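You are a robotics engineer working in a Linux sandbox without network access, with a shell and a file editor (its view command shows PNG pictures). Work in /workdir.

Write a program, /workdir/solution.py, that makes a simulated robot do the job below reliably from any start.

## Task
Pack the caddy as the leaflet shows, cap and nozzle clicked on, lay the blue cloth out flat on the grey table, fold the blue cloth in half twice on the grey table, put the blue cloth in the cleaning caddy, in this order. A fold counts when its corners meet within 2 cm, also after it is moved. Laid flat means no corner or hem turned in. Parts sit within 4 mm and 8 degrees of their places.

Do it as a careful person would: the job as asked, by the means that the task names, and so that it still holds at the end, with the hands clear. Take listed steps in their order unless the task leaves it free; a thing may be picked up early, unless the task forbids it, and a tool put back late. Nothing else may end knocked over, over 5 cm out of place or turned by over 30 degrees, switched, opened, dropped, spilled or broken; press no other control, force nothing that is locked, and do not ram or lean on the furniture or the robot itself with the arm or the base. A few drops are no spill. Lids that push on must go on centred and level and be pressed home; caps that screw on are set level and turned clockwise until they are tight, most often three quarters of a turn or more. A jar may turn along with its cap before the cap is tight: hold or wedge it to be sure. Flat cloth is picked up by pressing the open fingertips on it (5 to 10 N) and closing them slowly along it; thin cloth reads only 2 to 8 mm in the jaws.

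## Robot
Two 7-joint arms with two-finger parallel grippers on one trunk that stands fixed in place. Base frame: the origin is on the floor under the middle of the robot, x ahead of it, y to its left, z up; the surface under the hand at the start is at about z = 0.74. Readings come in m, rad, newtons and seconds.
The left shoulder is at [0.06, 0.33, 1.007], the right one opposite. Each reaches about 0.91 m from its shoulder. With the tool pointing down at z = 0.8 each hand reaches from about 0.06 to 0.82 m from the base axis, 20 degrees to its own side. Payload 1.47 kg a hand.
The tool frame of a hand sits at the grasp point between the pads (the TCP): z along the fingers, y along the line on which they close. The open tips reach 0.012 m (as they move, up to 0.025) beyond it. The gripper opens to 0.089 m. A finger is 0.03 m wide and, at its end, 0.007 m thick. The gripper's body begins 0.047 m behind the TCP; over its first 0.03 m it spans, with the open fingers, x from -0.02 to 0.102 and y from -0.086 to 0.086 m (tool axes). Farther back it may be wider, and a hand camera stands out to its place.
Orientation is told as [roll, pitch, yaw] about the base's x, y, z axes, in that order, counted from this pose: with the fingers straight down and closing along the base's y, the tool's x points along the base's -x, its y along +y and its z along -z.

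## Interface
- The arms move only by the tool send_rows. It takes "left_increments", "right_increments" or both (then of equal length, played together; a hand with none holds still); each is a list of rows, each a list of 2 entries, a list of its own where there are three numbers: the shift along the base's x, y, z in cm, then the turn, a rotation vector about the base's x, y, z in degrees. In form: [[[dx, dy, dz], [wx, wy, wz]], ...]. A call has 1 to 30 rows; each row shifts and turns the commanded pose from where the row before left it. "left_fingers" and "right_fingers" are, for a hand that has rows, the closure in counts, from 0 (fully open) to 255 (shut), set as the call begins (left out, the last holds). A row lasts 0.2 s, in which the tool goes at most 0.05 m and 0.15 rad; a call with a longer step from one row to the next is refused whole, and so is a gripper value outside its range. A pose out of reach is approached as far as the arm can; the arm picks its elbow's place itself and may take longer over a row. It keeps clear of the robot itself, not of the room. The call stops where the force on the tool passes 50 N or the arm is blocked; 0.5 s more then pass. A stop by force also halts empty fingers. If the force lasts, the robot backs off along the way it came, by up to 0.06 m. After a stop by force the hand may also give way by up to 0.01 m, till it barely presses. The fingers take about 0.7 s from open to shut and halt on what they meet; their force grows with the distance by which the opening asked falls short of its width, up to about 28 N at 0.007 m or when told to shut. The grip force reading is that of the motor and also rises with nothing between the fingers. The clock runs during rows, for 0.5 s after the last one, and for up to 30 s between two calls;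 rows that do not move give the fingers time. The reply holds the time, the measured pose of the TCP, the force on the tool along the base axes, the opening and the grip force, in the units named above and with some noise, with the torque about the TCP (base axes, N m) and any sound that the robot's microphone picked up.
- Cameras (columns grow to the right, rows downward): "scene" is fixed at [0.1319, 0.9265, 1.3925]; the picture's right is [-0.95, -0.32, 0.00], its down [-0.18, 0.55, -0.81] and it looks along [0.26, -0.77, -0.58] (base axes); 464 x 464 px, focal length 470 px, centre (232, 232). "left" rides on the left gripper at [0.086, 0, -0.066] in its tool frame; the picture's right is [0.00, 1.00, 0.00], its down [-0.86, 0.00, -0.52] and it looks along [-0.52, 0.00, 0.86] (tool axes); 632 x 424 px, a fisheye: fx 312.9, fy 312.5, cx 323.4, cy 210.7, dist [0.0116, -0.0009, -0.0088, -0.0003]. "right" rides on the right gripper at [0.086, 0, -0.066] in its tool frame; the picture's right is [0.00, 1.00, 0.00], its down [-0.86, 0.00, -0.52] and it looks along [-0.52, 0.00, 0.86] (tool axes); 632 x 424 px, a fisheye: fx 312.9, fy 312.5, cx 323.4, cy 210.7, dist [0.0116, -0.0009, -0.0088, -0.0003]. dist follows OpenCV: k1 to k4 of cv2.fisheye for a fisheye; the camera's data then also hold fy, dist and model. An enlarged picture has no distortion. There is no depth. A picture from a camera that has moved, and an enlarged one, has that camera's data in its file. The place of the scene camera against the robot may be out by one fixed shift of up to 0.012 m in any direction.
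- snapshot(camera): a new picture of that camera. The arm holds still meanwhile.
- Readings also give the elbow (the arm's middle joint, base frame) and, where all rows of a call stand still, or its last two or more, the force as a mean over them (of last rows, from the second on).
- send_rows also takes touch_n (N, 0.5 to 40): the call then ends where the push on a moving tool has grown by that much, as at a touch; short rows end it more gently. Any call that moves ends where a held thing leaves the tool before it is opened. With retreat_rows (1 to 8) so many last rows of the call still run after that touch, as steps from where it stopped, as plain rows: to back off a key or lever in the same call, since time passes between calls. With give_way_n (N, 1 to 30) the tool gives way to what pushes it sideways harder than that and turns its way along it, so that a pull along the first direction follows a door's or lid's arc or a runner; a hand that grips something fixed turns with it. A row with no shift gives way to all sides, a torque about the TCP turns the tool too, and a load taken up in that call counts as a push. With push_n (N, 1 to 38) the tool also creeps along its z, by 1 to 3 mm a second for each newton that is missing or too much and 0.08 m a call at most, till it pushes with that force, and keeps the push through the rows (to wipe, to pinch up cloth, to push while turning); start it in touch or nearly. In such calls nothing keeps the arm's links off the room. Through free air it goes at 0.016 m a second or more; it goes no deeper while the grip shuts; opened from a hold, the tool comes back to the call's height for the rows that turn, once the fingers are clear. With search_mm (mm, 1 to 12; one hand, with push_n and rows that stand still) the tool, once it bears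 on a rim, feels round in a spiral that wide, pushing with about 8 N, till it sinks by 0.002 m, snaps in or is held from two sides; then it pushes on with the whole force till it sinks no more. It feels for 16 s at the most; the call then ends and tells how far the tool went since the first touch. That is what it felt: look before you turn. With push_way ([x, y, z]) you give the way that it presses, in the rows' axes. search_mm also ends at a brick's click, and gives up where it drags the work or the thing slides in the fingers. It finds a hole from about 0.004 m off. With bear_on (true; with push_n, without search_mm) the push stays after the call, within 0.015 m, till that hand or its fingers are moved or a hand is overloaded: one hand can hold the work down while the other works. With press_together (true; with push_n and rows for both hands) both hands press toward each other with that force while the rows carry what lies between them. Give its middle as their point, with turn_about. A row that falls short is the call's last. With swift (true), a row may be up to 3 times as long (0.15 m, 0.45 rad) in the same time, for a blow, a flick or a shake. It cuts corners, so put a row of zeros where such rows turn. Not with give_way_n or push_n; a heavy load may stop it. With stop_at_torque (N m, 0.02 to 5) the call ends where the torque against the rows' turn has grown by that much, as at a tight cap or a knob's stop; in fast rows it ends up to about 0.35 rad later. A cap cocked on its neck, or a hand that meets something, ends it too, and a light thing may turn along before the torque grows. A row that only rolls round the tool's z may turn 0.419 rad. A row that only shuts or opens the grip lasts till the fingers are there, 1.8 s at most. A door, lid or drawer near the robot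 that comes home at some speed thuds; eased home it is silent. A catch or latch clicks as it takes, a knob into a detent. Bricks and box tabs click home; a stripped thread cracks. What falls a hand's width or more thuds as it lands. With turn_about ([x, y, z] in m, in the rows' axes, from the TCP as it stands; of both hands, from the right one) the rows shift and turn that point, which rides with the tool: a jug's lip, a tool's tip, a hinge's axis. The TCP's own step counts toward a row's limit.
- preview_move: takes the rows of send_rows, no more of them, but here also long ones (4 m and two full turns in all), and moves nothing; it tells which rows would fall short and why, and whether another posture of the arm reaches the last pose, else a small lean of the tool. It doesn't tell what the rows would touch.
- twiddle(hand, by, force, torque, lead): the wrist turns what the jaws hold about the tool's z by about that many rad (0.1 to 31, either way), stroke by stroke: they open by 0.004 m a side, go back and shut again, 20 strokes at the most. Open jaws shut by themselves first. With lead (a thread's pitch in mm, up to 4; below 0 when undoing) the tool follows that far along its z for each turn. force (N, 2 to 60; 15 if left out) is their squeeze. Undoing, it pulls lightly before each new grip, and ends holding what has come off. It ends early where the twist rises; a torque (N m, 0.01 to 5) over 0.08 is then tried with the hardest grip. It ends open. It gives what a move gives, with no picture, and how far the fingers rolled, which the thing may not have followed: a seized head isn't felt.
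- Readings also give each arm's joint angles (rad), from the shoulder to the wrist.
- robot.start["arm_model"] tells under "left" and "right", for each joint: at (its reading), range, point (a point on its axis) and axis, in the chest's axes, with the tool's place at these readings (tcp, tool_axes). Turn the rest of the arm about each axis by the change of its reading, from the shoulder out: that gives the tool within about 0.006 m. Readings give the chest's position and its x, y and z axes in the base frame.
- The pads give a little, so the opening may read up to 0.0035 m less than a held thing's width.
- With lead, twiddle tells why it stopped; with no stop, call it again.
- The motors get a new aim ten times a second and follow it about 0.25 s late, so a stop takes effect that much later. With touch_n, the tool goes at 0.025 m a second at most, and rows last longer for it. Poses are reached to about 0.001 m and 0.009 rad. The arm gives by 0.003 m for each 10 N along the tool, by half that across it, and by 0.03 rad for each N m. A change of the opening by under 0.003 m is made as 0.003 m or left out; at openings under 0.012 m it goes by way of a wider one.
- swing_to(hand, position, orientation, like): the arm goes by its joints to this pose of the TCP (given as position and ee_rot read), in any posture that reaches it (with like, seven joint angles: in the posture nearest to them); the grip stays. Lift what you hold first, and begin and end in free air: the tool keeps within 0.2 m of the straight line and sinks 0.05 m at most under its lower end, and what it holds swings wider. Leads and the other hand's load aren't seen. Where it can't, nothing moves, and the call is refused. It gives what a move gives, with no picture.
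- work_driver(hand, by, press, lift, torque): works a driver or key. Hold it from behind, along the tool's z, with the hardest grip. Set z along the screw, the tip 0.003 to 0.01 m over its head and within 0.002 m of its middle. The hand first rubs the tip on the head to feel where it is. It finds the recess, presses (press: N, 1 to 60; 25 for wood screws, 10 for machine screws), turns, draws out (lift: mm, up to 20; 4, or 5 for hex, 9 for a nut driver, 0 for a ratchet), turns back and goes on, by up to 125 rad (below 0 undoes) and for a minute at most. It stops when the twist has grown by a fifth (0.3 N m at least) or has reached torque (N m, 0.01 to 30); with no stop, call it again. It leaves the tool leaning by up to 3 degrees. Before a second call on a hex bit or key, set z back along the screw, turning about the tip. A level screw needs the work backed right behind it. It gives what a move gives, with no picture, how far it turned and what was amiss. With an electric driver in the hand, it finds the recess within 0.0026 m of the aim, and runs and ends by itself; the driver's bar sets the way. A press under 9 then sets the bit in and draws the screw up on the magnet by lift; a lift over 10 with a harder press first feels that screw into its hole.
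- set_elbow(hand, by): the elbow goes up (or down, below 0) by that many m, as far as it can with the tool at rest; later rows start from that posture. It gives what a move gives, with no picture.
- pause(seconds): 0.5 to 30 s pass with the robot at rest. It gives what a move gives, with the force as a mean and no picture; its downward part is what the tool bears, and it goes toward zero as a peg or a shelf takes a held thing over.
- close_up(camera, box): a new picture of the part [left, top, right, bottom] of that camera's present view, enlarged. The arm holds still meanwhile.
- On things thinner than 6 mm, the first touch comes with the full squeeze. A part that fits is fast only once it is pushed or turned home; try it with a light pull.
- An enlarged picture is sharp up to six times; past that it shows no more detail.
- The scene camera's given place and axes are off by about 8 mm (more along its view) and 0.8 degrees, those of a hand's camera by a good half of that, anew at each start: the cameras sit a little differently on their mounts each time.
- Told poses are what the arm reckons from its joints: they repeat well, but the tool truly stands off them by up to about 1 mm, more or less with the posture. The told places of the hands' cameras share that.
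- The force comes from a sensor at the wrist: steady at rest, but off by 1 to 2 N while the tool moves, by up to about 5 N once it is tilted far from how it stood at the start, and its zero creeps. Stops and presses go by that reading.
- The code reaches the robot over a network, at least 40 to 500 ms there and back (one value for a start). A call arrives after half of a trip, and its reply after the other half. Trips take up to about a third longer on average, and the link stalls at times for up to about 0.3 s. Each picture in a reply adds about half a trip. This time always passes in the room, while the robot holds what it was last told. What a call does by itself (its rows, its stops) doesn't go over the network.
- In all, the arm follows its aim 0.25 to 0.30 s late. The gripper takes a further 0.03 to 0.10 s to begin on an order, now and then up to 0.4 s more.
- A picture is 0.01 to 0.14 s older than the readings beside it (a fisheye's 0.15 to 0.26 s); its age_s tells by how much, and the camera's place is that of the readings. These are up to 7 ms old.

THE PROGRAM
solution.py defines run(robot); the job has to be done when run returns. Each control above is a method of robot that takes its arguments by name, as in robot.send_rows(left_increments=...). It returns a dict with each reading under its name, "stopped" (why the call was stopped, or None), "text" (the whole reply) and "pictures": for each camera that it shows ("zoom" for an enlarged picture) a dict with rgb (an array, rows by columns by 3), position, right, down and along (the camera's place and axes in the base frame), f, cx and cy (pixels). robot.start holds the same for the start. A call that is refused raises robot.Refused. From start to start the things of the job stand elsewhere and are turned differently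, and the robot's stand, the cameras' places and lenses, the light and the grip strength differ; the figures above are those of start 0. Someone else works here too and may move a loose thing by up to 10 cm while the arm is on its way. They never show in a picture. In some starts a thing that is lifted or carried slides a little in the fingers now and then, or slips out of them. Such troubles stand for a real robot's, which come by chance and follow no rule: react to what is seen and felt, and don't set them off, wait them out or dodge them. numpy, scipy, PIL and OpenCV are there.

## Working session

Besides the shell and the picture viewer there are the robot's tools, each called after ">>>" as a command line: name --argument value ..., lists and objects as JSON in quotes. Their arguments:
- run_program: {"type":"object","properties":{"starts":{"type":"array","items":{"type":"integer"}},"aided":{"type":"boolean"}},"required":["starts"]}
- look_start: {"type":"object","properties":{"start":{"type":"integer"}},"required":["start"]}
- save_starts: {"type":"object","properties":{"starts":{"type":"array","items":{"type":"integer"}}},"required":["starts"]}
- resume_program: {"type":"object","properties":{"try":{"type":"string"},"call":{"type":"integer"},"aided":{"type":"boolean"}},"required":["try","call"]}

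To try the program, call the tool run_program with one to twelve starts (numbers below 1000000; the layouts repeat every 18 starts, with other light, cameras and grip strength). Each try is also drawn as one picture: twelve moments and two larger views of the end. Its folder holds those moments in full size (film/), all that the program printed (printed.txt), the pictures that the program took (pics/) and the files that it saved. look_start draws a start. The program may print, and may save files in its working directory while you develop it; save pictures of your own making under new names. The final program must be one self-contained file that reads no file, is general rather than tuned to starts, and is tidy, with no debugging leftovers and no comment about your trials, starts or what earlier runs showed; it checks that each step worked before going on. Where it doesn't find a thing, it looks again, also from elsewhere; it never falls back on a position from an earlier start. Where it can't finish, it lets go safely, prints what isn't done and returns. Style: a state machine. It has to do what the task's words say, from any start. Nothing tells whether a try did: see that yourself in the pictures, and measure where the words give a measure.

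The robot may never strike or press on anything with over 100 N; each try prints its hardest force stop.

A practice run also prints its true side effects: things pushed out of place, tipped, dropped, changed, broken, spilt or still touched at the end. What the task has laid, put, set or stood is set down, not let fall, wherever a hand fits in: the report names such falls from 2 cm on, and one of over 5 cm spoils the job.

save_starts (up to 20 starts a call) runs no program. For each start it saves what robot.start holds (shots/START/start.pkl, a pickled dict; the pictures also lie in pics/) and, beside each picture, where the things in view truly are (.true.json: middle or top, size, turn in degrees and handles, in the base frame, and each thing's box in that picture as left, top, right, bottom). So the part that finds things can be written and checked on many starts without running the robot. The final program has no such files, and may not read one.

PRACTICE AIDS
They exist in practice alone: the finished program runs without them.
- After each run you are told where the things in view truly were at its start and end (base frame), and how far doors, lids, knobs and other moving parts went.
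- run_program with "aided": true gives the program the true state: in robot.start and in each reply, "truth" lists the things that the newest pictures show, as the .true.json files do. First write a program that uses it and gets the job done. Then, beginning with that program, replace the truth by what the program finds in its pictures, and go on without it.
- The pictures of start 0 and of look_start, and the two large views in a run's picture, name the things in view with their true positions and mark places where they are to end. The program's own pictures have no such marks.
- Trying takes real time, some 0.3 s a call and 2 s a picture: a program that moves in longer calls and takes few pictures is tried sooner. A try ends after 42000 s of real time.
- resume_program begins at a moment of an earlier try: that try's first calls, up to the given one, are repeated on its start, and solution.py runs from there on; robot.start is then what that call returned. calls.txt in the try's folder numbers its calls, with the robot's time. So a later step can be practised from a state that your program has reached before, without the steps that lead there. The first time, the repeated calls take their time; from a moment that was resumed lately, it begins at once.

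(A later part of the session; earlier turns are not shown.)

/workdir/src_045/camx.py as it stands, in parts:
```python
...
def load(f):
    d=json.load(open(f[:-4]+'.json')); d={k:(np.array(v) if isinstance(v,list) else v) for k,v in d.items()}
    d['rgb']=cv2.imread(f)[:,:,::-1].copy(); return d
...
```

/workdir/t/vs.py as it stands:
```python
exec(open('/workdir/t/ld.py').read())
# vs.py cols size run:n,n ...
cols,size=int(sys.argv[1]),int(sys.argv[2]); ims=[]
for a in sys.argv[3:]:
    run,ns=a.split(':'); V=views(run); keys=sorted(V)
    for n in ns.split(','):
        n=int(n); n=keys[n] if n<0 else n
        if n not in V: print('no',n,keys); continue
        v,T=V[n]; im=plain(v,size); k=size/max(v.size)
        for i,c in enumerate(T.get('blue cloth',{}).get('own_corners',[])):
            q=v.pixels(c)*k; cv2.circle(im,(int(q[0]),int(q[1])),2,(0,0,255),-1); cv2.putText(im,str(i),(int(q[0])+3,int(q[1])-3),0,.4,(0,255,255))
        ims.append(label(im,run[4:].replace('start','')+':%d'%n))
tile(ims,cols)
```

```bash
cd /workdir && python t/vs.py 3 420 045_start40:128,131,138 && python - <<'E'
import pickle,numpy as np
C=pickle.load(open('runs/045_start40/calls.pkl','rb'))
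for n,name,k,r,_ in C:
    if n in (132,133,147):
        print(n,k,r['left_finger_gap'],r['left_joint angles'],r['left_moment']); 
print(r['text'][:0])
for n,name,k,r,_ in C:
    if n==147: print(r['text'])
E
grep -n "slab wood" runs/045_start40/log.txt
```

```text
132 {'left_increments': [[[-1.3980304315849068, -0.15748553280534594, -4.105000000000003], [-0.3654418630464541, 4.0550891350379885, -1.4777067124425067]], [[-1.2987625018994031, -0.22459663970591515, -2.736666666666654], [0.3904726193053596, 3.0538860516476993, -1.395476975180584]], [[-0.3742615542695338, -0.05287530076303337, -0.11889203283999006], [0.18089791120104864, 0.7838914179479592, -0.39224865688280564]], [[-0.3940063400156124, -0.04862042459016225, -0.6841666666666635], [0.21360626931897264, 0.7880529688140437, -0.4091578005441145]], [[0.0, 0.0, -0.5652746338266845], [1.3981529127643825e-17, 1.3270193350437268e-17, 2.1314505552669435e-16]], [[0.0, 0.0, 0.0], [0.0, 0.0, 0.0]], [[0.0, 0.0, 0.0], [0.0, 0.0, 0.0]]], 'left_fingers': 255} 0.0 [-0.445, -0.264, 0.414, 2.827, 0.201, 0.565, -0.281] [-0.01, 0.0, -0.01]
133 {'left_increments': [[[-0.0006326034711845452, -0.002947237233058564, -0.43874999999999886], [0.014290963855018877, -0.0009715255274239439, -0.018402179994659252]], [[-0.0006326034711789941, -0.002947237233058564, -0.43874999999999886], [0.014290963855018898, -0.0009715255274239432, -0.018402179994659394]], [[-0.0006326034711845452, -0.0029472372330530128, -0.43874999999999886], [0.014290963855018874, -0.0009715255274239438, -0.018402179994659318]], [[-0.0006326034711789941, -0.002947237233058564, -0.43875000000000997], [0.014290963855018874, -0.0009715255274239439, -0.018402179994659533]], [[-0.0006326034711845452, -0.002947237233058564, -0.43874999999999886], [0.014290963855018901, -0.0009715255274239439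, -0.018402179994659287]], [[-0.0006326034711845452, -0.0029472372330530128, -0.43874999999999886], [0.01429096385501887, -0.0009715255274239434, -0.018402179994659384]], [[-0.0006326034711789941, -0.002947237233058564, -0.43874999999999886], [0.014290963855018893, -0.0009715255274239438, -0.01840217999465882]], [[-0.0006326034711845452, -0.002947237233058564, -0.43874999999999886], [0.014290963855018901, -0.0009715255274239444, -0.01840217999465928]]], 'touch_n': 4} 0.0 [-0.471, -0.127, 0.435, 2.847, 0.14, 0.415, -0.234] [0.01, -0.01, -0.01]
147 {'left_increments': [[[-0.0033187475085738605, -0.0011256212572863245, -0.4957142857142882], [0.017497840558781137, 0.015158944678381385, 0.0015587555512949663]], [[-0.0033187475085738605, -0.0011256212572918756, -0.4957142857142771], [0.017497840558781112, 0.01515894467838138, 0.001558755551293669]], [[-0.0033187475085738605, -0.0011256212572863245, -0.4957142857142882], [0.017497840558781133, 0.01515894467838141, 0.0015587555512952998]], [[-0.0033187475085683094, -0.0011256212572918756, -0.4957142857142882], [0.017497840558781123, 0.015158944678381381, 0.0015587555512945358]], [[-0.0033187475085738605, -0.0011256212572863245, -0.4957142857142882], [0.017497840558781133, 0.015158944678381404, 0.0015587555512946484]], [[-0.0033187475085738605, -0.0011256212572918756, -0.4957142857142771], [0.017497840558781133, 0.01515894467838138, 0.0015587555512942915]], [[-0.0033187475085738605, -0.0011256212572863245, -0.4957142857142882], [0.01749784055878112, 0.015158944678381397, 0.0015587555512946714]]], 'touch_n': 4} 0.0 [-0.346, -0.124, 0.293, 2.848, 0.093, 0.414, -0.209] [0.0, -0.02, -0.01]

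time_s: 314.9
left_position: [0.3611, 0.3521, 0.7747]
left_ee_rot: [0.002, 0.002, 3.072]
left_force: [-0.1, 0.0, -0.3]
left_moment: [0.0, -0.02, -0.01]
left_finger_gap: 0.0
left_grip_force: 0.2
left_joint angles: [-0.346, -0.124, 0.293, 2.848, 0.093, 0.414, -0.209]
left_elbow: [0.078, 0.3199, 1.3041]
right_position: [0.251, -0.6397, 1.0199]
right_ee_rot: [-0.001, -0.002, 2.541]
right_force: [0.0, 0.1, 0.2]
right_moment: [-0.03, 0.01, 0.0]
right_finger_gap: 0.0884
right_grip_force: 0.0
right_joint angles: [-0.197, -0.515, -0.674, 2.257, -0.323, 1.318, -0.119]
right_elbow: [-0.0531, -0.3411, 1.2819]
left joints allow a turn about the tool's z of: [2.967, -4.014]
chest position: [0.0001, 0.0, 1.007]
chest axes: [[1.0, 0.0, 0.0], [0.0, 1.0, 0.0], [0.0, 0.0, 1.0]]
stops so far: 1, the hardest at 50 N
stopped in row 7 (left hand): the force on the tool passed its limit at 50 N (the readings are from after the stop); the commanded pose is now the measured one
5:      slab wood True [0.4012 0.4036 0.758 ] 266 0.89
36:      slab wood True [0.401  0.4034 0.758 ] 266 0.93
60:      slab wood True [0.4018 0.4028 0.758 ] 86 0.80
72:      slab wood True [0.4019 0.4027 0.758 ] 266 0.81
101:      slab wood True [0.3999 0.4038 0.758 ] 86 0.98
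136:      slab wood True [0.4003 0.4041 0.758 ] 266 0.91
145:      slab wood True [0.4013 0.405  0.758 ] 86 0.85
154:      slab wood True [0.4018 0.4052 0.758 ] 86 0.95
163:      slab wood True [0.4019 0.4052 0.758 ] 86 0.88
174:      slab wood True [0.4038 0.4056 0.758 ] 266 1.00
192:      slab wood True [0.4026 0.405  0.758 ] 266 0.94
```

View /workdir/v/a.png

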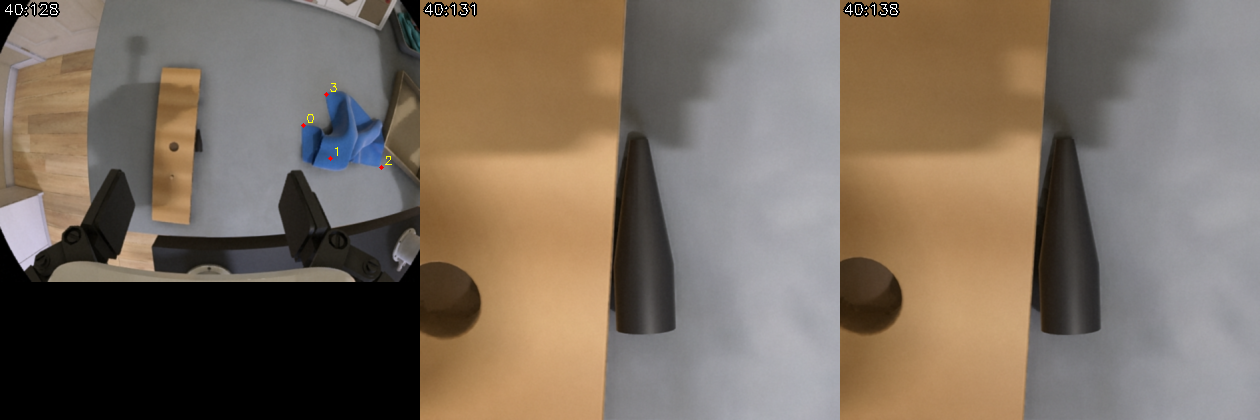

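```bash
cd /workdir; python - <<'E'
import pickle,numpy as np
s=pickle.load(open('shots/0/start.pkl','rb'))
print(np.array(s['arm_model']['left']['range']))
E
```

```text
[[-3.05433  3.05433]
 [-2.02458  2.05949]
 [-3.05433  3.05433]
 [-0.05236  3.15905]
 [-3.05433  3.05433]
 [-1.65806  3.10669]
 [-3.05433  3.05433]]
```

```bash
cd /workdir && python - <<'E'
import pickle,numpy as np,glob
np.set_printoptions(precision=3,suppress=True,linewidth=220)
# all readings with low joint 6 or high joint 4 and stops
rows=[]
for f in sorted(glob.glob('runs/0*/calls.pkl')):
    try: C=pickle.load(open(f,'rb'))
    except Exception: continue
    for n,name,k,r,_ in C:
        if name!='send_rows': continue
        for h in ('left','right'):
            if h+'_increments' in k and h+'_joint angles' in r:
                q=r[h+'_joint angles']
                if q[5]<0.47: rows.append((q[5],q[3],q[6],q[4],r[h+'_position'],np.degrees(r[h+'_ee_rot']).round(),f.split('/')[1],n,h,(r['stopped'] or '')[:80]))
rows.sort(key=lambda r:r[0])
print(len(rows))
for r in rows[::max(1,len(rows)//45)]: print(*r)
print()
for r in rows:
    if '50 N' in r[-1] or 'limit' in r[-1]: print(*r)
E
```

```text
1408
-0.698 2.321 0.284 0.099 [0.3808, 0.1822, 0.8228] [  -0.   55. -131.] 045_start51 116 right 
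-0.03 3.161 0.435 -1.876 [0.2757, -0.2414, 0.7887] [ 28.   0. -89.] 008_start17 30 right 
0.239 2.67 0.593 -1.573 [0.3549, -0.1064, 0.7599] [ 25.   1. -91.] 007_start6 21 right 
0.284 2.752 0.852 0.187 [0.2889, -0.0654, 0.7669] [ -6.   0. 170.] 025_start31 83 right 
0.295 2.747 -0.106 0.031 [0.4791, 0.36, 0.9496] [   0.   31. -180.] 020_start9 9 left 
0.309 2.166 2.382 0.086 [0.3864, 0.1186, 0.7996] [  0. -20.  87.] 023_start17 14 right 
0.342 3.005 -1.04 -0.023 [0.2838, -0.2001, 0.7647] [  1.   0. -89.] 008_start7 30 right 
0.349 1.59 -2.553 1.651 [0.3059, -0.3431, 0.7962] [-0. 65. 75.] 023_start4 82 left 
0.353 2.85 -1.037 0.017 [0.3021, -0.1454, 0.7646] [  1.   0. -84.] 030_start16 169 right 
0.356 2.702 -2.698 0.19 [0.3513, -0.1259, 0.7697] [ 5. -0. -1.] 016_start45 26 right 
0.358 2.932 -1.028 -0.239 [0.3157, -0.2216, 0.7645] [  1.  -0. -89.] 043_start3 7 right 
0.361 2.824 -0.963 -0.005 [0.3003, -0.132, 0.765] [  1.   0. -85.] 024_start7 33 right 
0.363 2.857 -0.953 -0.021 [0.3007, -0.1491, 0.766] [  0.   0. -88.] 045_start51 200 right 
0.367 2.866 -1.026 -0.005 [0.3093, -0.168, 0.7661] [  0.   0. -88.] 008_start9 19 right 
0.368 2.831 -1.162 -0.009 [0.3179, -0.16, 0.7665] [  0.   0. -80.] 025_start31 52 right 
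0.372 2.815 -0.969 0.026 [0.3164, 0.149, 0.7667] [-0.  0. 90.] 014_start45 5 left 
0.374 2.77 -0.845 -0.005 [0.2948, 0.1015, 0.766] [-0.  0. 87.] 034_start0 65 left 
0.379 2.84 -1.557 0.077 [0.293, 0.1354, 0.7654] [ 0.  0. 54.] 008_start16 34 left 
0.382 2.889 -0.946 0.288 [0.2791, -0.1433, 0.765] [  0.  -0. -97.] 040_start3 90 right 
0.389 2.798 -2.623 -0.246 [0.3484, -0.2, 0.7665] [-0. -0.  5.] 007_start15 28 right 
0.393 2.812 -1.213 -0.03 [0.3555, -0.2291, 0.7682] [ -0.  -0. -90.] 007_start10 21 right 
0.396 2.662 0.796 -0.01 [0.3771, -0.1619, 0.7654] [ -0.   0. 163.] 034_start13 36 right 
0.401 1.632 -2.463 1.646 [0.3052, -0.3414, 0.8269] [ 0. 65. 75.] 030_start4 67 left 
0.405 2.923 -0.942 0.037 [0.2788, -0.1562, 0.7736] [ -0.   0. -89.] 015_start34 18 right 
0.41 2.918 -0.967 0.134 [0.2786, 0.1539, 0.7745] [-0. -0. 91.] 015_start34 16 left 
0.415 2.848 -1.098 0.066 [0.3168, 0.1719, 0.7753] [ 0.  0. 88.] 011_start12 12 left 
0.417 2.831 -1.018 0.019 [0.3019, -0.1404, 0.7764] [  0.   0. -84.] 045_start42 160 right 
0.421 2.906 -1.049 0.021 [0.2986, -0.1772, 0.7754] [ -0.  -0. -88.] 008_start15 33 right 
0.422 1.819 -2.543 1.662 [0.3201, -0.2859, 0.8334] [ 0. 65. 75.] 023_start4 83 left 
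0.424 2.78 -0.138 0.063 [0.3352, -0.1656, 0.7747] [   0.   -0. -144.] 025_start20 71 right 
0.426 2.409 -2.393 0.154 [0.3564, 0.0043, 0.7668] [-4.  0.  3.] 016_start34 34 left 
0.428 2.62 -2.627 0.113 [0.3302, -0.0679, 0.7803] [4. 0. 8.] 016_start48 21 right 
0.431 2.564 0.271 -0.021 [0.4248, -0.203, 0.7672] [   0.    1. -175.] 012_start34 6 right 
0.433 2.56 -3.054 0.257 [0.2991, -0.0309, 0.7583] [-0.  0. 36.] 025_start23 64 right 
0.435 2.759 -0.52 0.014 [0.2817, 0.0908, 0.7754] [  0.  -0. 104.] 030_start0 163 left 
0.436 2.635 2.686 0.063 [0.4102, 0.4303, 0.7712] [ 0.  0. -8.] 045_start50 45 left 
0.44 2.505 1.264 -0.047 [0.396, -0.1055, 0.7659] [ -1.   0. 143.] 034_start8 36 right 
0.443 2.58 -0.155 0.056 [0.4329, 0.2622, 0.7676] [ -0.  -0. 163.] 045_start48 109 left 
0.449 2.33 -2.222 -0.105 [0.3444, -0.0338, 0.7664] [-4. -0. -2.] 016_start51 34 left 
0.452 2.793 0.771 0.424 [0.3, -0.1275, 0.7749] [ -0.   0. 159.] 034_start3 18 right 
0.456 2.499 1.279 -0.063 [0.396, -0.1066, 0.7673] [ -0.   0. 143.] 030_start8 156 right 
0.459 2.456 1.089 -0.089 [0.4058, -0.0983, 0.7649] [ -1.   0. 155.] 013_start15 5 right 
0.461 2.655 -1.634 0.031 [0.4022, 0.219, 0.7824] [-1.  0. 70.] 045_start44 90 left 
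0.464 2.454 0.752 -0.052 [0.4327, -0.1445, 0.7663] [ -0.   0. 166.] 011_start25 6 right 
0.466 2.609 -2.265 0.182 [0.3616, -0.1153, 0.7757] [ -0.   0. -22.] 034_start3 102 right 
0.469 2.621 -1.127 0.012 [0.3719, -0.1352, 0.7803] [  0.   0. -84.] 010_start11 21 right 

0.129 3.094 0.717 -2.131 [0.2752, -0.2403, 0.771] [ 27.   0. -89.] 008_start17 35 right stopped in row 2 (right hand): the force on the tool passed its limit at 58 N (t
0.267 2.831 0.147 -0.883 [0.2763, 0.0837, 0.77] [-17.   0.  92.] 008_start17 35 left stopped in row 2 (right hand): the force on the tool passed its limit at 58 N (t
0.377 2.786 -0.122 0.028 [0.3353, -0.166, 0.7648] [   0.    0. -143.] 025_start20 73 right stopped in row 1 (right hand): the force on the tool passed its limit at 70 N (t
0.414 2.848 -0.209 0.093 [0.3611, 0.3521, 0.7747] [  0.   0. 176.] 045_start40 147 left stopped in row 7 (left hand): the force on the tool passed its limit at 50 N (th
0.438 2.552 -0.468 -0.049 [0.408, -0.1528, 0.7696] [  -1.    1. -125.] 025_start29 75 right stopped in row 1 (left hand): the force on the tool passed its limit at 57 N (th
0.461 2.536 0.223 0.147 [0.4232, -0.1873, 0.7666] [  -0.   -0. -178.] 007_start7 26 right stopped in row 2 (right hand): the force on the tool passed its limit at 52 N (t
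```

```bash
cd /workdir && grep -l MAKE_ROOM runs/*/log.txt; grep -n -A22 "def make_room" src_1130/g_pack.py | head -50; for r in $(grep -l MAKE_ROOM runs/*/log.txt | head -4); do echo $r; grep -A6 MAKE_ROOM $r | head -12 | cut -c1-170; done
```

```text
runs/021_start3/log.txt
runs/022_start1/log.txt
runs/022_start10/log.txt
runs/022_start11/log.txt
runs/023_start10/log.txt
runs/023_start12/log.txt
runs/023_start13/log.txt
runs/023_start4/log.txt
runs/023_start5/log.txt
runs/023_start8/log.txt
runs/030_start1/log.txt
runs/030_start12/log.txt
runs/030_start4/log.txt
runs/045_start40/log.txt
runs/045_start48/log.txt
runs/045_start50/log.txt
246:    def make_room(self):
247-        """Pushes the board a little away from a part that lies too close to it for a finger."""
248-        placed, board = self.room.parts[self.part], self.room.slabs.get(BOARD)
249-        self.attempt(f"get at the {self.part.name}", 3)
250-        beside = board is not None and (np.abs(board.own(placed.centre)[:2]) < BOARD.outline[2, :2] + 0.05).all()
251-        if not beside or placed.centre[2] - placed.part.rise(placed.axis) > TABLE + 0.006:
252-            return self.find_part
253-        x, y, _ = board.own(placed.centre)
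254-        obstacles, arm = Obstacles(self.room.heights()), self.body.arms["left"]
255-        ways = list(product((-1, 1), (0.025, 0.05), (0, np.pi)))
256-        along = np.array([y + way * (placed.part.length / 2 + apart) for way, apart, _ in ways])
257-        p = np.array([at_height(board.place([np.sign(x) * 0.056, own, 0]), TABLE + 0.032) for own in along])
258-        R = np.array([tool_axes(board.yaw + np.pi / 2 + flip) for _, _, flip in ways])
259-        clear = obstacles.clearance(p, R, np.concatenate(hand_shape(0, 0)), 0.0025) > 0
260-        merit = np.minimum(arm.slack(arm.postures(p, R)), 0.3) - np.abs(along - y) + clear - 5 * np.abs(along) ** 2
261-        p, R, push = p[merit.argmax()], R[merit.argmax()], -np.sign(x) * heading(board.yaw)
262-        self.park("right")
263-        self.travel({"left": (p + 0.035 * UP, R)}, gaps={"left": 0})
264-        if not self.body.move("left", p, R, step=0.005, touch_n=4)["stopped"]:
265-            self.body.move("left", p + 0.026 * push, R, step=0.005, touch_n=15)
266-        self.body.follow(self.body.through({"left": [(p, R), (p + 0.06 * UP, R)]}))
267-        return self.find_part
268-
runs/021_start3/log.txt
#165 t=508.6 real=2102 MAKE_ROOM brush | l [0.2503 0.64   1.0201] gap 88.8
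#165 t=508.6 real=2102 FIND_PART brush | l [0.2503 0.64   1.0201] gap 88.8
      slab tan True [ 0.47   -0.4464  0.769 ] 127 0.71
      parts blower s0.89 [0.5589 0.2784 0.766 ] t82.6 ERR[ -1.1  42.4 -39. ] T0 | nozzle s0.70 [ 0.7534 -0.3469  0.7459] t100.0 ERR[ 410.4 -536.9   -0.1] T100 | cap s0.66
#167 t=515.2 real=2149 REACH_FOR_PART brush | l [0.2504 0.64   1.0201] gap 88.8
      plan right g-88/60 2.47: az89 ln0 c0.59 o25 > az120 ln0 c0.00 o36 @0.54,-0.16
      see None
runs/022_start1/log.txt
#138 t=337.2 real=1029 MAKE_ROOM nozzle | l [0.3261 0.4042 0.8336] gap 88.8
#142 t=351.1 real=1074 FIND_PART nozzle | l [0.3929 0.3942 0.8325] gap 0.0
      slab wood True [0.4866 0.3277 0.758 ] 97 0.89
      parts nozzle s0.79 [0.3469 0.3939 0.7459] t100.0 ERR[ 0.9  0.9 -0.1] T100
#144 t=353.8 real=1082 REACH_FOR_PART nozzle | l [0.3011 0.4692 1.0588] gap 88.8
      plan left g95/16 1.89: az330 ln-4 c0.04 o34 > az180 ln-4 c0.02 o34 @0.62,-0.06
      see nozzle s0.93 [0.3453 0.3931 0.7459] t100.0 ERR[-0.7  0.1 -0.1] T100
runs/022_start10/log.txt
#13 t=28.3 real=139 MAKE_ROOM spray | l [0.3026 0.3872 0.8328] gap 88.8
#17 t=42.1 real=168 FIND_PART spray | l [0.4517 0.3845 0.8322] gap 0.0
      slab wood True [0.5151 0.289  0.758 ] 77 0.88
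      parts blower s0.87 [0.6263 0.1462 0.766 ] t82.6 ERR[ 0.3  1.2 -0. ] T83 | cap s0.85 [0.4699 0.4184 0.755 ] t0.0 ERR[0.9 2.4 0. ] T180 | spray s0.75 [0.2989 0.3875 0
#19 t=48.2 real=198 REACH_FOR_PART spray | l [0.3807 0.33   1.06  ] gap 88.8
      plan left g-90/50 2.22: az345 ln0 c0.66 o56 > az360 ln0 c0.00 o56 @0.54,-0.14
      see spray s0.73 [0.2995 0.3888 0.7583] t90.0 ERR[-0.5 -0.2  0.3] T90
runs/022_start11/log.txt
#13 t=25.7 real=118 MAKE_ROOM spray | l [0.5592 0.2111 0.8885] gap 88.8
#13 t=25.7 real=118 FIND_PART spray | l [0.5592 0.2111 0.8885] gap 88.8
      slab wood True [0.4246 0.2972 0.758 ] 99 0.96
      parts blower s0.86 [0.5229 0.4302 0.766 ] t82.6 ERR[-0.1 -0.8 -0. ] T83 | spray s0.65 [0.5586 0.2826 0.7583] t90.0 ERR[-17.4  73.6   0.3] T90 | cap s0.69 [0.5657 0.
#15 t=28.9 real=136 REACH_FOR_PART spray | l [0.54   0.2004 1.0593] gap 88.8
      plan left g70/52 0.78: az285 ln-20 c0.07 o56 > az255 ln70 c0.38 o56 FINAL
      see spray s0.66 [0.5759 0.2102 0.7583] t90.0 ERR[-0.1  1.2  0.3] T90
```

```bash
cd /workdir && python - <<'E'
import pickle,numpy as np,glob,re
np.set_printoptions(precision=4,suppress=True,linewidth=220)
for run in ['022_start1','022_start10','023_start4','030_start4','030_start1','030_start12','045_start48','045_start50','045_start40']:
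    L=open(f'runs/{run}/log.txt').read()
    C={c[0]:c for c in pickle.load(open(f'runs/{run}/calls.pkl','rb'))}
    for m in re.finditer(r'#(\d+) t=\S+ real=\S+ MAKE_ROOM (\w+)',L):
        n=int(m.group(1)); out=[]
        for i in range(n+1,n+7):
            if i not in C: break
            _,name,k,r,_=C[i]
            if 'touch_n' in k:
                b=[t for t in r.get('truth',[]) if t['name']=='parts board']
                own=''
                if b:
                    y=np.radians(b[0]['yaw']); d=np.array(r['left_position'][:2])-b[0]['centre'][:2]; own=np.array([d@[np.cos(y),np.sin(y)],d@[-np.sin(y),np.cos(y)]])
                out.append((i,k['touch_n'],r['left_position'],own,bool(r['stopped'])))
        if out: print(run,m.group(2),*out)
E
```

```text
022_start1 nozzle (140, 4, [0.3937, 0.3937, 0.7712], array([-0.0574, -0.0884]), False) (141, 15, [0.3948, 0.3678, 0.7715], array([-0.0528, -0.0874]), False)
022_start10 spray (15, 4, [0.4528, 0.3837, 0.7724], array([-0.0576, -0.0873]), False) (16, 15, [0.4448, 0.3594, 0.7712], array([-0.0538, -0.0845]), False)
023_start4 nozzle (133, 4, [0.3591, 0.3467, 0.7718], array([ 0.0567, -0.033 ]), False) (134, 15, [0.3618, 0.3727, 0.7723], array([ 0.0539, -0.0317]), False)
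030_start4 nozzle (110, 4, [0.3592, 0.3451, 0.7716], array([ 0.0583, -0.0328]), False) (111, 15, [0.3613, 0.3718, 0.7718], array([ 0.0539, -0.0322]), False)
030_start1 nozzle (119, 4, [0.3938, 0.3946, 0.7714], array([-0.0584, -0.0893]), False) (120, 15, [0.3948, 0.3682, 0.772], array([-0.0532, -0.0874]), False)
030_start12 nozzle (106, 4, [0.4711, 0.2557, 0.7716], array([ 0.0537, -0.0321]), False) (107, 15, [0.4746, 0.2808, 0.7722], array([ 0.053 , -0.0321]), False)
045_start48 nozzle (100, 4, [0.4684, 0.252, 0.7716], array([ 0.0578, -0.0341]), False) (101, 15, [0.4726, 0.2777, 0.772], array([ 0.0527, -0.034 ]), False)
045_start50 brush (45, 4, [0.4102, 0.4303, 0.7712], array([-0.0562, -0.0188]), False) (46, 15, [0.4064, 0.4043, 0.772], array([-0.0541, -0.0145]), False)
045_start40 nozzle (133, 4, [0.3609, 0.3502, 0.7741], array([ 0.0532, -0.0325]), True)
045_start40 nozzle (140, 4, [0.3623, 0.3519, 0.7745], array([ 0.0514, -0.0312]), True)
045_start40 nozzle (147, 4, [0.3611, 0.3521, 0.7747], array([ 0.0524, -0.0333]), True)
```

```bash
cd /workdir && python - <<'E'
import pickle,numpy as np
np.set_printoptions(precision=4,suppress=True,linewidth=250)
C=pickle.load(open('runs/045_start51/calls.pkl','rb'))
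for n,name,k,r,_ in C:
    if 119<=n<=147 and 'right_position' in r:
        T={t['name']:t for t in r.get('truth',[]) if 'centre' in t}
        f=lambda nm:(np.round(1000*np.array(T[nm]['centre'])).astype(int).tolist(),T[nm]['tilt']) if nm in T else None
        print(n,{a:b for a,b in k.items() if 'incre' not in a and a!='push_way'},len(k.get('right_increments',[])),np.round(1000*np.array(r['right_position']),1),np.degrees(r['right_ee_rot']).round(),r['right_force'],'%.1f'%(1000*r['right_finger_gap']),'N',f('blower nozzle'),'B',f('air blower'),'C',f('cleaning caddy'),bool(r['stopped']))
E
python t/vs.py 4 320 045_start51:122,123,134,149
```

```text
119 {'touch_n': 4} 6 [416.  222.1 787.4] [  -0.   55. -131.] [-0.2, -0.2, 0.9] 34.4 N ([418, 225, 764], 101) B ([564, -496, 792], 0) C ([434, -428, 755], 0) False
120 {'right_fingers': 255} 1 [415.9 222.2 787.4] [  -0.   55. -131.] [0.1, 0.0, 0.8] 14.9 N ([418, 225, 764], 99) B ([564, -496, 792], 0) C ([434, -428, 755], 0) False
121 {} 27 [ 606.8 -419.9  934. ] [ 0. 20. 60.] [-0.4, 0.4, 0.0] 14.4 N ([612, -411, 912], 68) B ([564, -496, 792], 0) C ([434, -428, 755], 0) False
123 {} 14 [ 531.2 -556.2  926.2] [ -0. -45.  60.] [0.2, 0.1, 0.5] 14.4 N ([543, -536, 926], 3) B ([564, -496, 792], 0) C ([434, -428, 755], 0) False
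125 {} 6 [ 554.  -516.3  863. ] [  0. -45.  60.] [0.0, 0.2, 1.5] 14.4 N ([566, -496, 863], 3) B ([564, -496, 792], 0) C ([434, -428, 755], 0) False
126 {'touch_n': 3} 6 [ 554.1 -516.5  863.1] [  0. -45.  60.] [0.2, 0.3, 1.0] 14.4 N ([566, -496, 863], 3) B ([564, -496, 793], 0) C ([434, -428, 755], 0) True
127 {'push_n': 37} 6 [ 556.4 -518.2  851.8] [ -1. -46.  61.] [-2.6, 1.4, 21.9] 14.0 N ([568, -498, 863], 0) B ([564, -496, 792], 0) C ([434, -428, 755], 0) False
128 {'push_n': 2} 2 [ 555.2 -517.5  852.2] [ -0. -45.  60.] [1.3, -0.5, 6.2] 14.0 N ([567, -497, 863], 1) B ([564, -496, 793], 0) C ([434, -428, 755], 0) False
129 {'push_n': 37} 6 [ 557.  -518.6  848.2] [ -1. -47.  61.] [-6.3, 2.3, 34.0] 14.0 N ([569, -498, 860], 1) B ([565, -496, 791], 1) C ([434, -428, 755], 0) False
130 {'push_n': 2} 2 [ 555.6 -517.4  850.7] [ -1. -46.  60.] [1.6, -0.7, 10.3] 14.0 N ([568, -497, 862], 2) B ([564, -495, 792], 0) C ([435, -428, 755], 0) False
131 {'right_fingers': 156} 1 [ 555.4 -517.6  850.3] [ -1. -46.  60.] [0.6, 0.0, 0.3] 34.0 N ([577, -500, 857], 36) B ([564, -496, 792], 0) C ([435, -428, 755], 0) False
132 {} 6 [ 530.3 -556.5  899.9] [  0. -45.  60.] [0.3, 0.1, 0.0] 34.0 N ([575, -500, 859], 32) B ([564, -496, 792], 0) C ([435, -428, 755], 0) False
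133 {'right_fingers': 0} 1 [ 530.5 -556.5  899.9] [  0. -45.  60.] [0.3, 0.1, -0.1] 88.4 N ([575, -500, 859], 31) B ([564, -496, 792], 0) C ([435, -428, 755], 0) False
135 {} 1 [ 530.1 -556.   920.7] [  0. -45.  60.] [0.0, -0.3, 0.3] 88.4 N ([575, -500, 859], 31) B ([564, -496, 792], 0) C ([435, -428, 755], 0) False
136 {'right_fingers': 128} 27 [ 564.  -497.   920.3] [   0.    0. -180.] [-0.2, 0.0, 0.3] 44.4 N ([575, -500, 859], 31) B ([564, -496, 792], 0) C ([435, -428, 755], 0) False
137 {} 1 [ 563.4 -496.3  920.5] [  -0.   -0. -180.] [-0.4, 0.2, 0.4] 44.4 N ([575, -500, 859], 31) B ([564, -496, 792], 0) C ([435, -428, 755], 0) False
138 {'touch_n': 4} 12 [ 563.3 -496.2  860.8] [  0.   0. 180.] [0.0, 0.5, 0.3] 44.4 N ([575, -500, 859], 31) B ([564, -496, 792], 0) C ([435, -428, 755], 0) False
139 {'right_fingers': 255} 1 [ 563.4 -496.2  861.1] [  0.   0. 180.] [0.0, 0.5, 0.4] 14.4 N ([576, -496, 859], 31) B ([564, -496, 793], 1) C ([435, -428, 755], 0) False
140 {'right_fingers': 128} 1 [ 563.4 -496.2  861. ] [  0.   0. 180.] [-0.1, 0.3, 0.2] 44.4 N ([576, -495, 860], 30) B ([564, -496, 792], 0) C ([435, -428, 755], 0) False
141 {} 6 [ 562.9 -496.4  935.9] [  0.   0. 180.] [0.0, 0.1, 0.1] 44.4 N ([575, -495, 860], 29) B ([564, -496, 792], 0) C ([435, -428, 755], 0) False
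142 {} 11 [ 562.9 -496.5  920.3] [-0.  0. 90.] [-0.1, 0.2, 0.0] 44.4 N ([575, -496, 860], 29) B ([564, -496, 792], 0) C ([435, -428, 755], 0) False
143 {'touch_n': 4} 12 [ 563.7 -497.4  899.7] [-0.  0. 90.] [0.4, 0.5, 1.1] 44.4 N ([573, -496, 858], 39) B ([561, -495, 794], 4) C ([434, -428, 755], 0) True
144 {'right_fingers': 255} 1 [ 563.4 -496.7  899. ] [ 0. -0. 90.] [0.2, 0.4, 0.3] 0.0 N ([563, -496, 857], 41) B ([547, -496, 792], 0) C ([421, -424, 755], 0) False
145 {'right_fingers': 128} 1 [ 563.5 -496.8  899.2] [ 0. -0. 90.] [0.2, 0.4, 0.1] 44.0 N ([561, -497, 858], 39) B ([547, -496, 792], 0) C ([421, -424, 755], 0) False
146 {} 5 [ 562.9 -496.5  974.4] [ 0.  0. 90.] [0.0, 0.2, 0.3] 44.0 N ([560, -498, 858], 36) B ([547, -496, 792], 0) C ([421, -424, 755], 0) False
147 {'right_fingers': 0} 30 [ 520.3 -570.8  865.2] [178.  80.  58.] [-0.3, -0.3, 1.3] 88.8 N ([559, -498, 859], 34) B ([547, -496, 792], 0) C ([421, -424, 755], 0) False
no 123 [9, 10, 13, 18, 24, 26, 29, 35, 37, 42, 44, 50, 52, 55, 60, 67, 69, 74, 76, 78, 86, 88, 91, 93, 98, 102, 110, 112, 114, 117, 122, 124, 134, 149, 150, 152, 153, 155, 157, 158, 160, 163, 164, 166, 168, 169, 171, 173, 174, 175, 176, 178, 184, 193, 194, 196, 197, 204, 205, 209, 210, 212, 219, 224, 225, 228, 231, 233, 241, 247, 253]
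```

View /workdir/v/a.png

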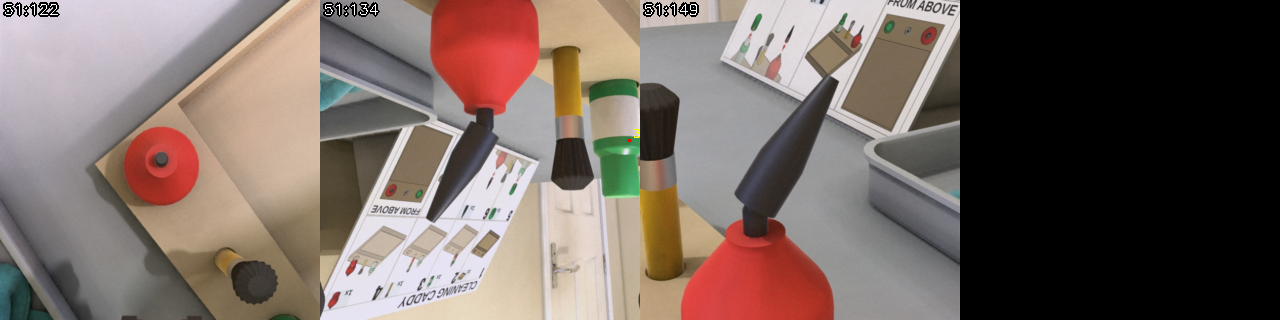

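```bash
cd /workdir && cat > t/nz.py <<'E'
import pickle,numpy as np,glob,re,sys
np.set_printoptions(precision=1,suppress=True,linewidth=250)
part,base,pname=sys.argv[1:4]
for f in sorted(glob.glob('runs/0*/log.txt')):
    run=f.split('/')[1]
    if int(run[:3])<int(sys.argv[4]): continue
    L=open(f).read()
    try: C={c[0]:c for c in pickle.load(open(f'runs/{run}/calls.pkl','rb'))}
    except Exception: continue
    for m in re.finditer(r'#(\d+) t=\S+ real=\S+ SEAT_PART '+pname,L):
        n=int(m.group(1)); g=re.findall(r'plan (\w)\w+ (g\S+)',L[:m.start()])[-1]; fit=re.findall(r'\| fit \w+ s(\S+)',L[:m.start()])[-1]
        tail=L[m.end():]; end=re.search(r'\n#\d+ t=',tail); blk=tail[:end.start()] if end else tail
        down=re.search(r'down (\S+)',blk); out=[]
        for i in range(n+1,n+9):
            if i not in C: break
            _,name,k,r,_=C[i]
            T={t['name']:t for t in r.get('truth',[]) if 'centre' in t}
            if part not in T or base not in T: continue
            d=1000*(np.array(T[part]['centre'])-T[base]['centre'])
            if 'touch_n' in k: out.append('T%s t%d'%(d.round(),T[part]['tilt']))
            elif k.get('push_n',0)>5: out.append(('S' if 'search_mm' in k else 'P')+'%.0f'%d[2]+('!' if 'snap' in r['text'] or 'click' in r['text'] else ''))
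            elif 'push_n' not in k and i>n+1: break
        print(run[:3],run[9:],*g,'fit',fit,'down',down and down.group(1),*out)
E
python t/nz.py 'blower nozzle' 'air blower' nozzle 22; echo; python t/nz.py 'spray cap' 'screen spray' cap 30
```

```text
022 1 r g95/16 fit 0.59 down 10.2 T[-6. -6. 70.] t0 S71
022 1 r g95/16 fit 0.58 down 10.3 T[-5. -5. 71.] t0 S71
022 1 r g95/16 fit 0.62 down 9.3 T[-7. -5. 70.] t1 S71
023 1 r g100/16 fit 0.49 down 10.8 T[ 0. -2. 71.] t1 S61!
023 10 l g95/16 fit 0.33 down 7.1 T[ 0.  1. 68.] t1 S63 P61!
023 15 r g95/16 fit 0.42 down 10.2 T[-1.  0. 68.] t1 S65
023 16 r g95/16 fit 0.28 down 9.9 T[ 1.  0. 68.] t2 S63 P58!
023 4 l g95/16 fit 0.57 down 11.3 T[ 2.  3. 70.] t1 S65 P64
023 8 r g95/16 fit 0.34 down 10.1 T[ 0.  0. 68.] t1 S64
023 8 r g95/16 fit 0.32 down 1.5 T[21. 30. 52.] t8 P47
023 8 r g100/16 fit 0.54 down -1.7 T[103. 134.  84.] t0
023 8 r g100/16 fit 0.53 down -2.5 T[102. 133.  83.] t0
023 8 r g100/16 fit 0.54 down 16.8 T[ 76. 105. 105.] t1 S74 P66
023 9 l g90/16 fit 0.26 down 9.0 T[ 2.  0. 71.] t0 S57!
030 0 r g-45/13 fit 0.19 down 9.4 T[-1.  1. 67.] t2 P60!
030 1 r g-45/13 fit 0.22 down 13.1 T[-1.  1. 70.] t0 P64 P60!
030 11 r g-45/13 fit 0.22 down 10.0 T[-1.  0. 68.] t1 P60!
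030 12 r g-45/13 fit 0.16 down 8.7 T[ 1.  0. 67.] t1 P59!
030 16 r g-45/13 fit 0.21 down 9.9 T[ 0.  0. 68.] t0 P59!
030 2 l g-45/13 fit 0.25 down 9.5 T[-1. -2. 70.] t1 P64 P64
030 3 r g-45/13 fit 0.30 down 10.9 T[ 0.  1. 69.] t1 P60!
030 4 r g-45/13 fit 0.34 down 10.8 T[ 0.  1. 69.] t1 P60!
030 5 l g-45/13 fit 0.13 down 9.8 T[ 0.  1. 70.] t2 P65 P61!
030 6 r g-45/13 fit 0.06 down 10.0 T[ 0.  0. 68.] t2 P60!
030 8 r g-45/13 fit 0.16 down 8.6 T[ 1.  0. 67.] t2 P59!
045 36 r g-45/13 fit 0.17 down 10.3 T[ 0.  0. 68.] t1 P60!
045 38 l g-45/13 fit 0.19 down 10.2 T[ 2.  3. 71.] t1 P64 P63
045 39 r g-45/13 fit 0.06 down 15.0 T[ 0. -1. 70.] t3 P63 P63
045 42 r g-45/13 fit 0.20 down 8.4 T[ 0. -1. 68.] t1 P60!
045 47 r g-45/13 fit 0.10 down 12.7 T[ 1.  2. 70.] t1 P61
045 48 r g-45/13 fit 0.21 down 12.0 T[ 0. -1. 68.] t3 P60!
045 50 l g100/32 fit 0.51 down 11.1 T[ 0.  1. 68.] t4 P60!
045 51 r g-45/13 fit 0.14 down 13.5 T[ 2.  0. 70.] t3 P71 P69
045 52 r g-45/13 fit 0.14 down 10.8 T[ 1.  0. 68.] t0 P60!
045 53 r g-45/13 fit 0.22 down 10.0 T[ 0.  0. 67.] t1 P60!

030 0 r g0/19 fit 0.99 down 1.3 T[ 1.  0. 46.] t0 P44!
030 1 r g0/19 fit 0.93 down 11.1 T[-2. -1. 55.] t0 P45
030 11 l g75/19 fit 0.78 down 11.4 T[ 2.  1. 55.] t0 P45!
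030 12 l g35/20 fit 0.50 down 1.2 T[ 1. -1. 45.] t0 P44!
030 13 r g35/20 fit 0.78 down 1.8 T[ 0.  0. 46.] t0 P44!
030 16 r g35/20 fit 0.76 down 1.3 T[ 0.  0. 45.] t1 P45!
030 2 r g90/17 fit 0.45 down 3.6 T[ 0.  0. 46.] t1 P45!
030 3 r g0/19 fit 0.95 down 1.7 T[ 1.  0. 45.] t0 P44!
030 4 r g75/19 fit 0.30 down 12.8 T[ 0.  1. 55.] t0 P45!
030 5 l g35/20 fit 0.78 down 1.5 T[ 0.  0. 46.] t0 P44!
030 6 r g75/19 fit 0.36 down 11.9 T[ 2.  0. 56.] t1 P45!
030 8 r g75/19 fit 0.51 down 1.0 T[ 1.  0. 46.] t0 P45!
045 36 r g0/19 fit 0.95 down 1.1 T[ 0.  0. 46.] t0 P45!
045 38 r g90/17 fit 0.54 down 11.8 T[ 0.  1. 56.] t0 P45!
045 39 r g75/19 fit 0.69 down 11.3 T[ 1.  1. 56.] t1 P45!
045 40 r g75/19 fit 0.35 down 14.9 T[ 1.  0. 57.] t5 P45!
045 42 r g75/19 fit 0.61 down 1.8 T[ 1.  0. 45.] t1 P45!
045 47 l g75/19 fit 0.35 down 2.3 T[ 1.  0. 46.] t1 P45!
045 48 l g35/20 fit 0.71 down 12.9 T[-1.  2. 55.] t0 P44!
045 50 r g75/19 fit 0.71 down 1.5 T[ 0.  0. 46.] t0 P45!
045 51 l g75/19 fit 0.63 down 9.0 T[-2.  1. 54.] t1 P45!
045 52 r g35/20 fit 0.87 down 1.6 T[-1.  0. 45.] t1 P45!
045 53 r g35/20 fit 0.96 down 0.6 T[ 1.  0. 45.] t0 P45!
```

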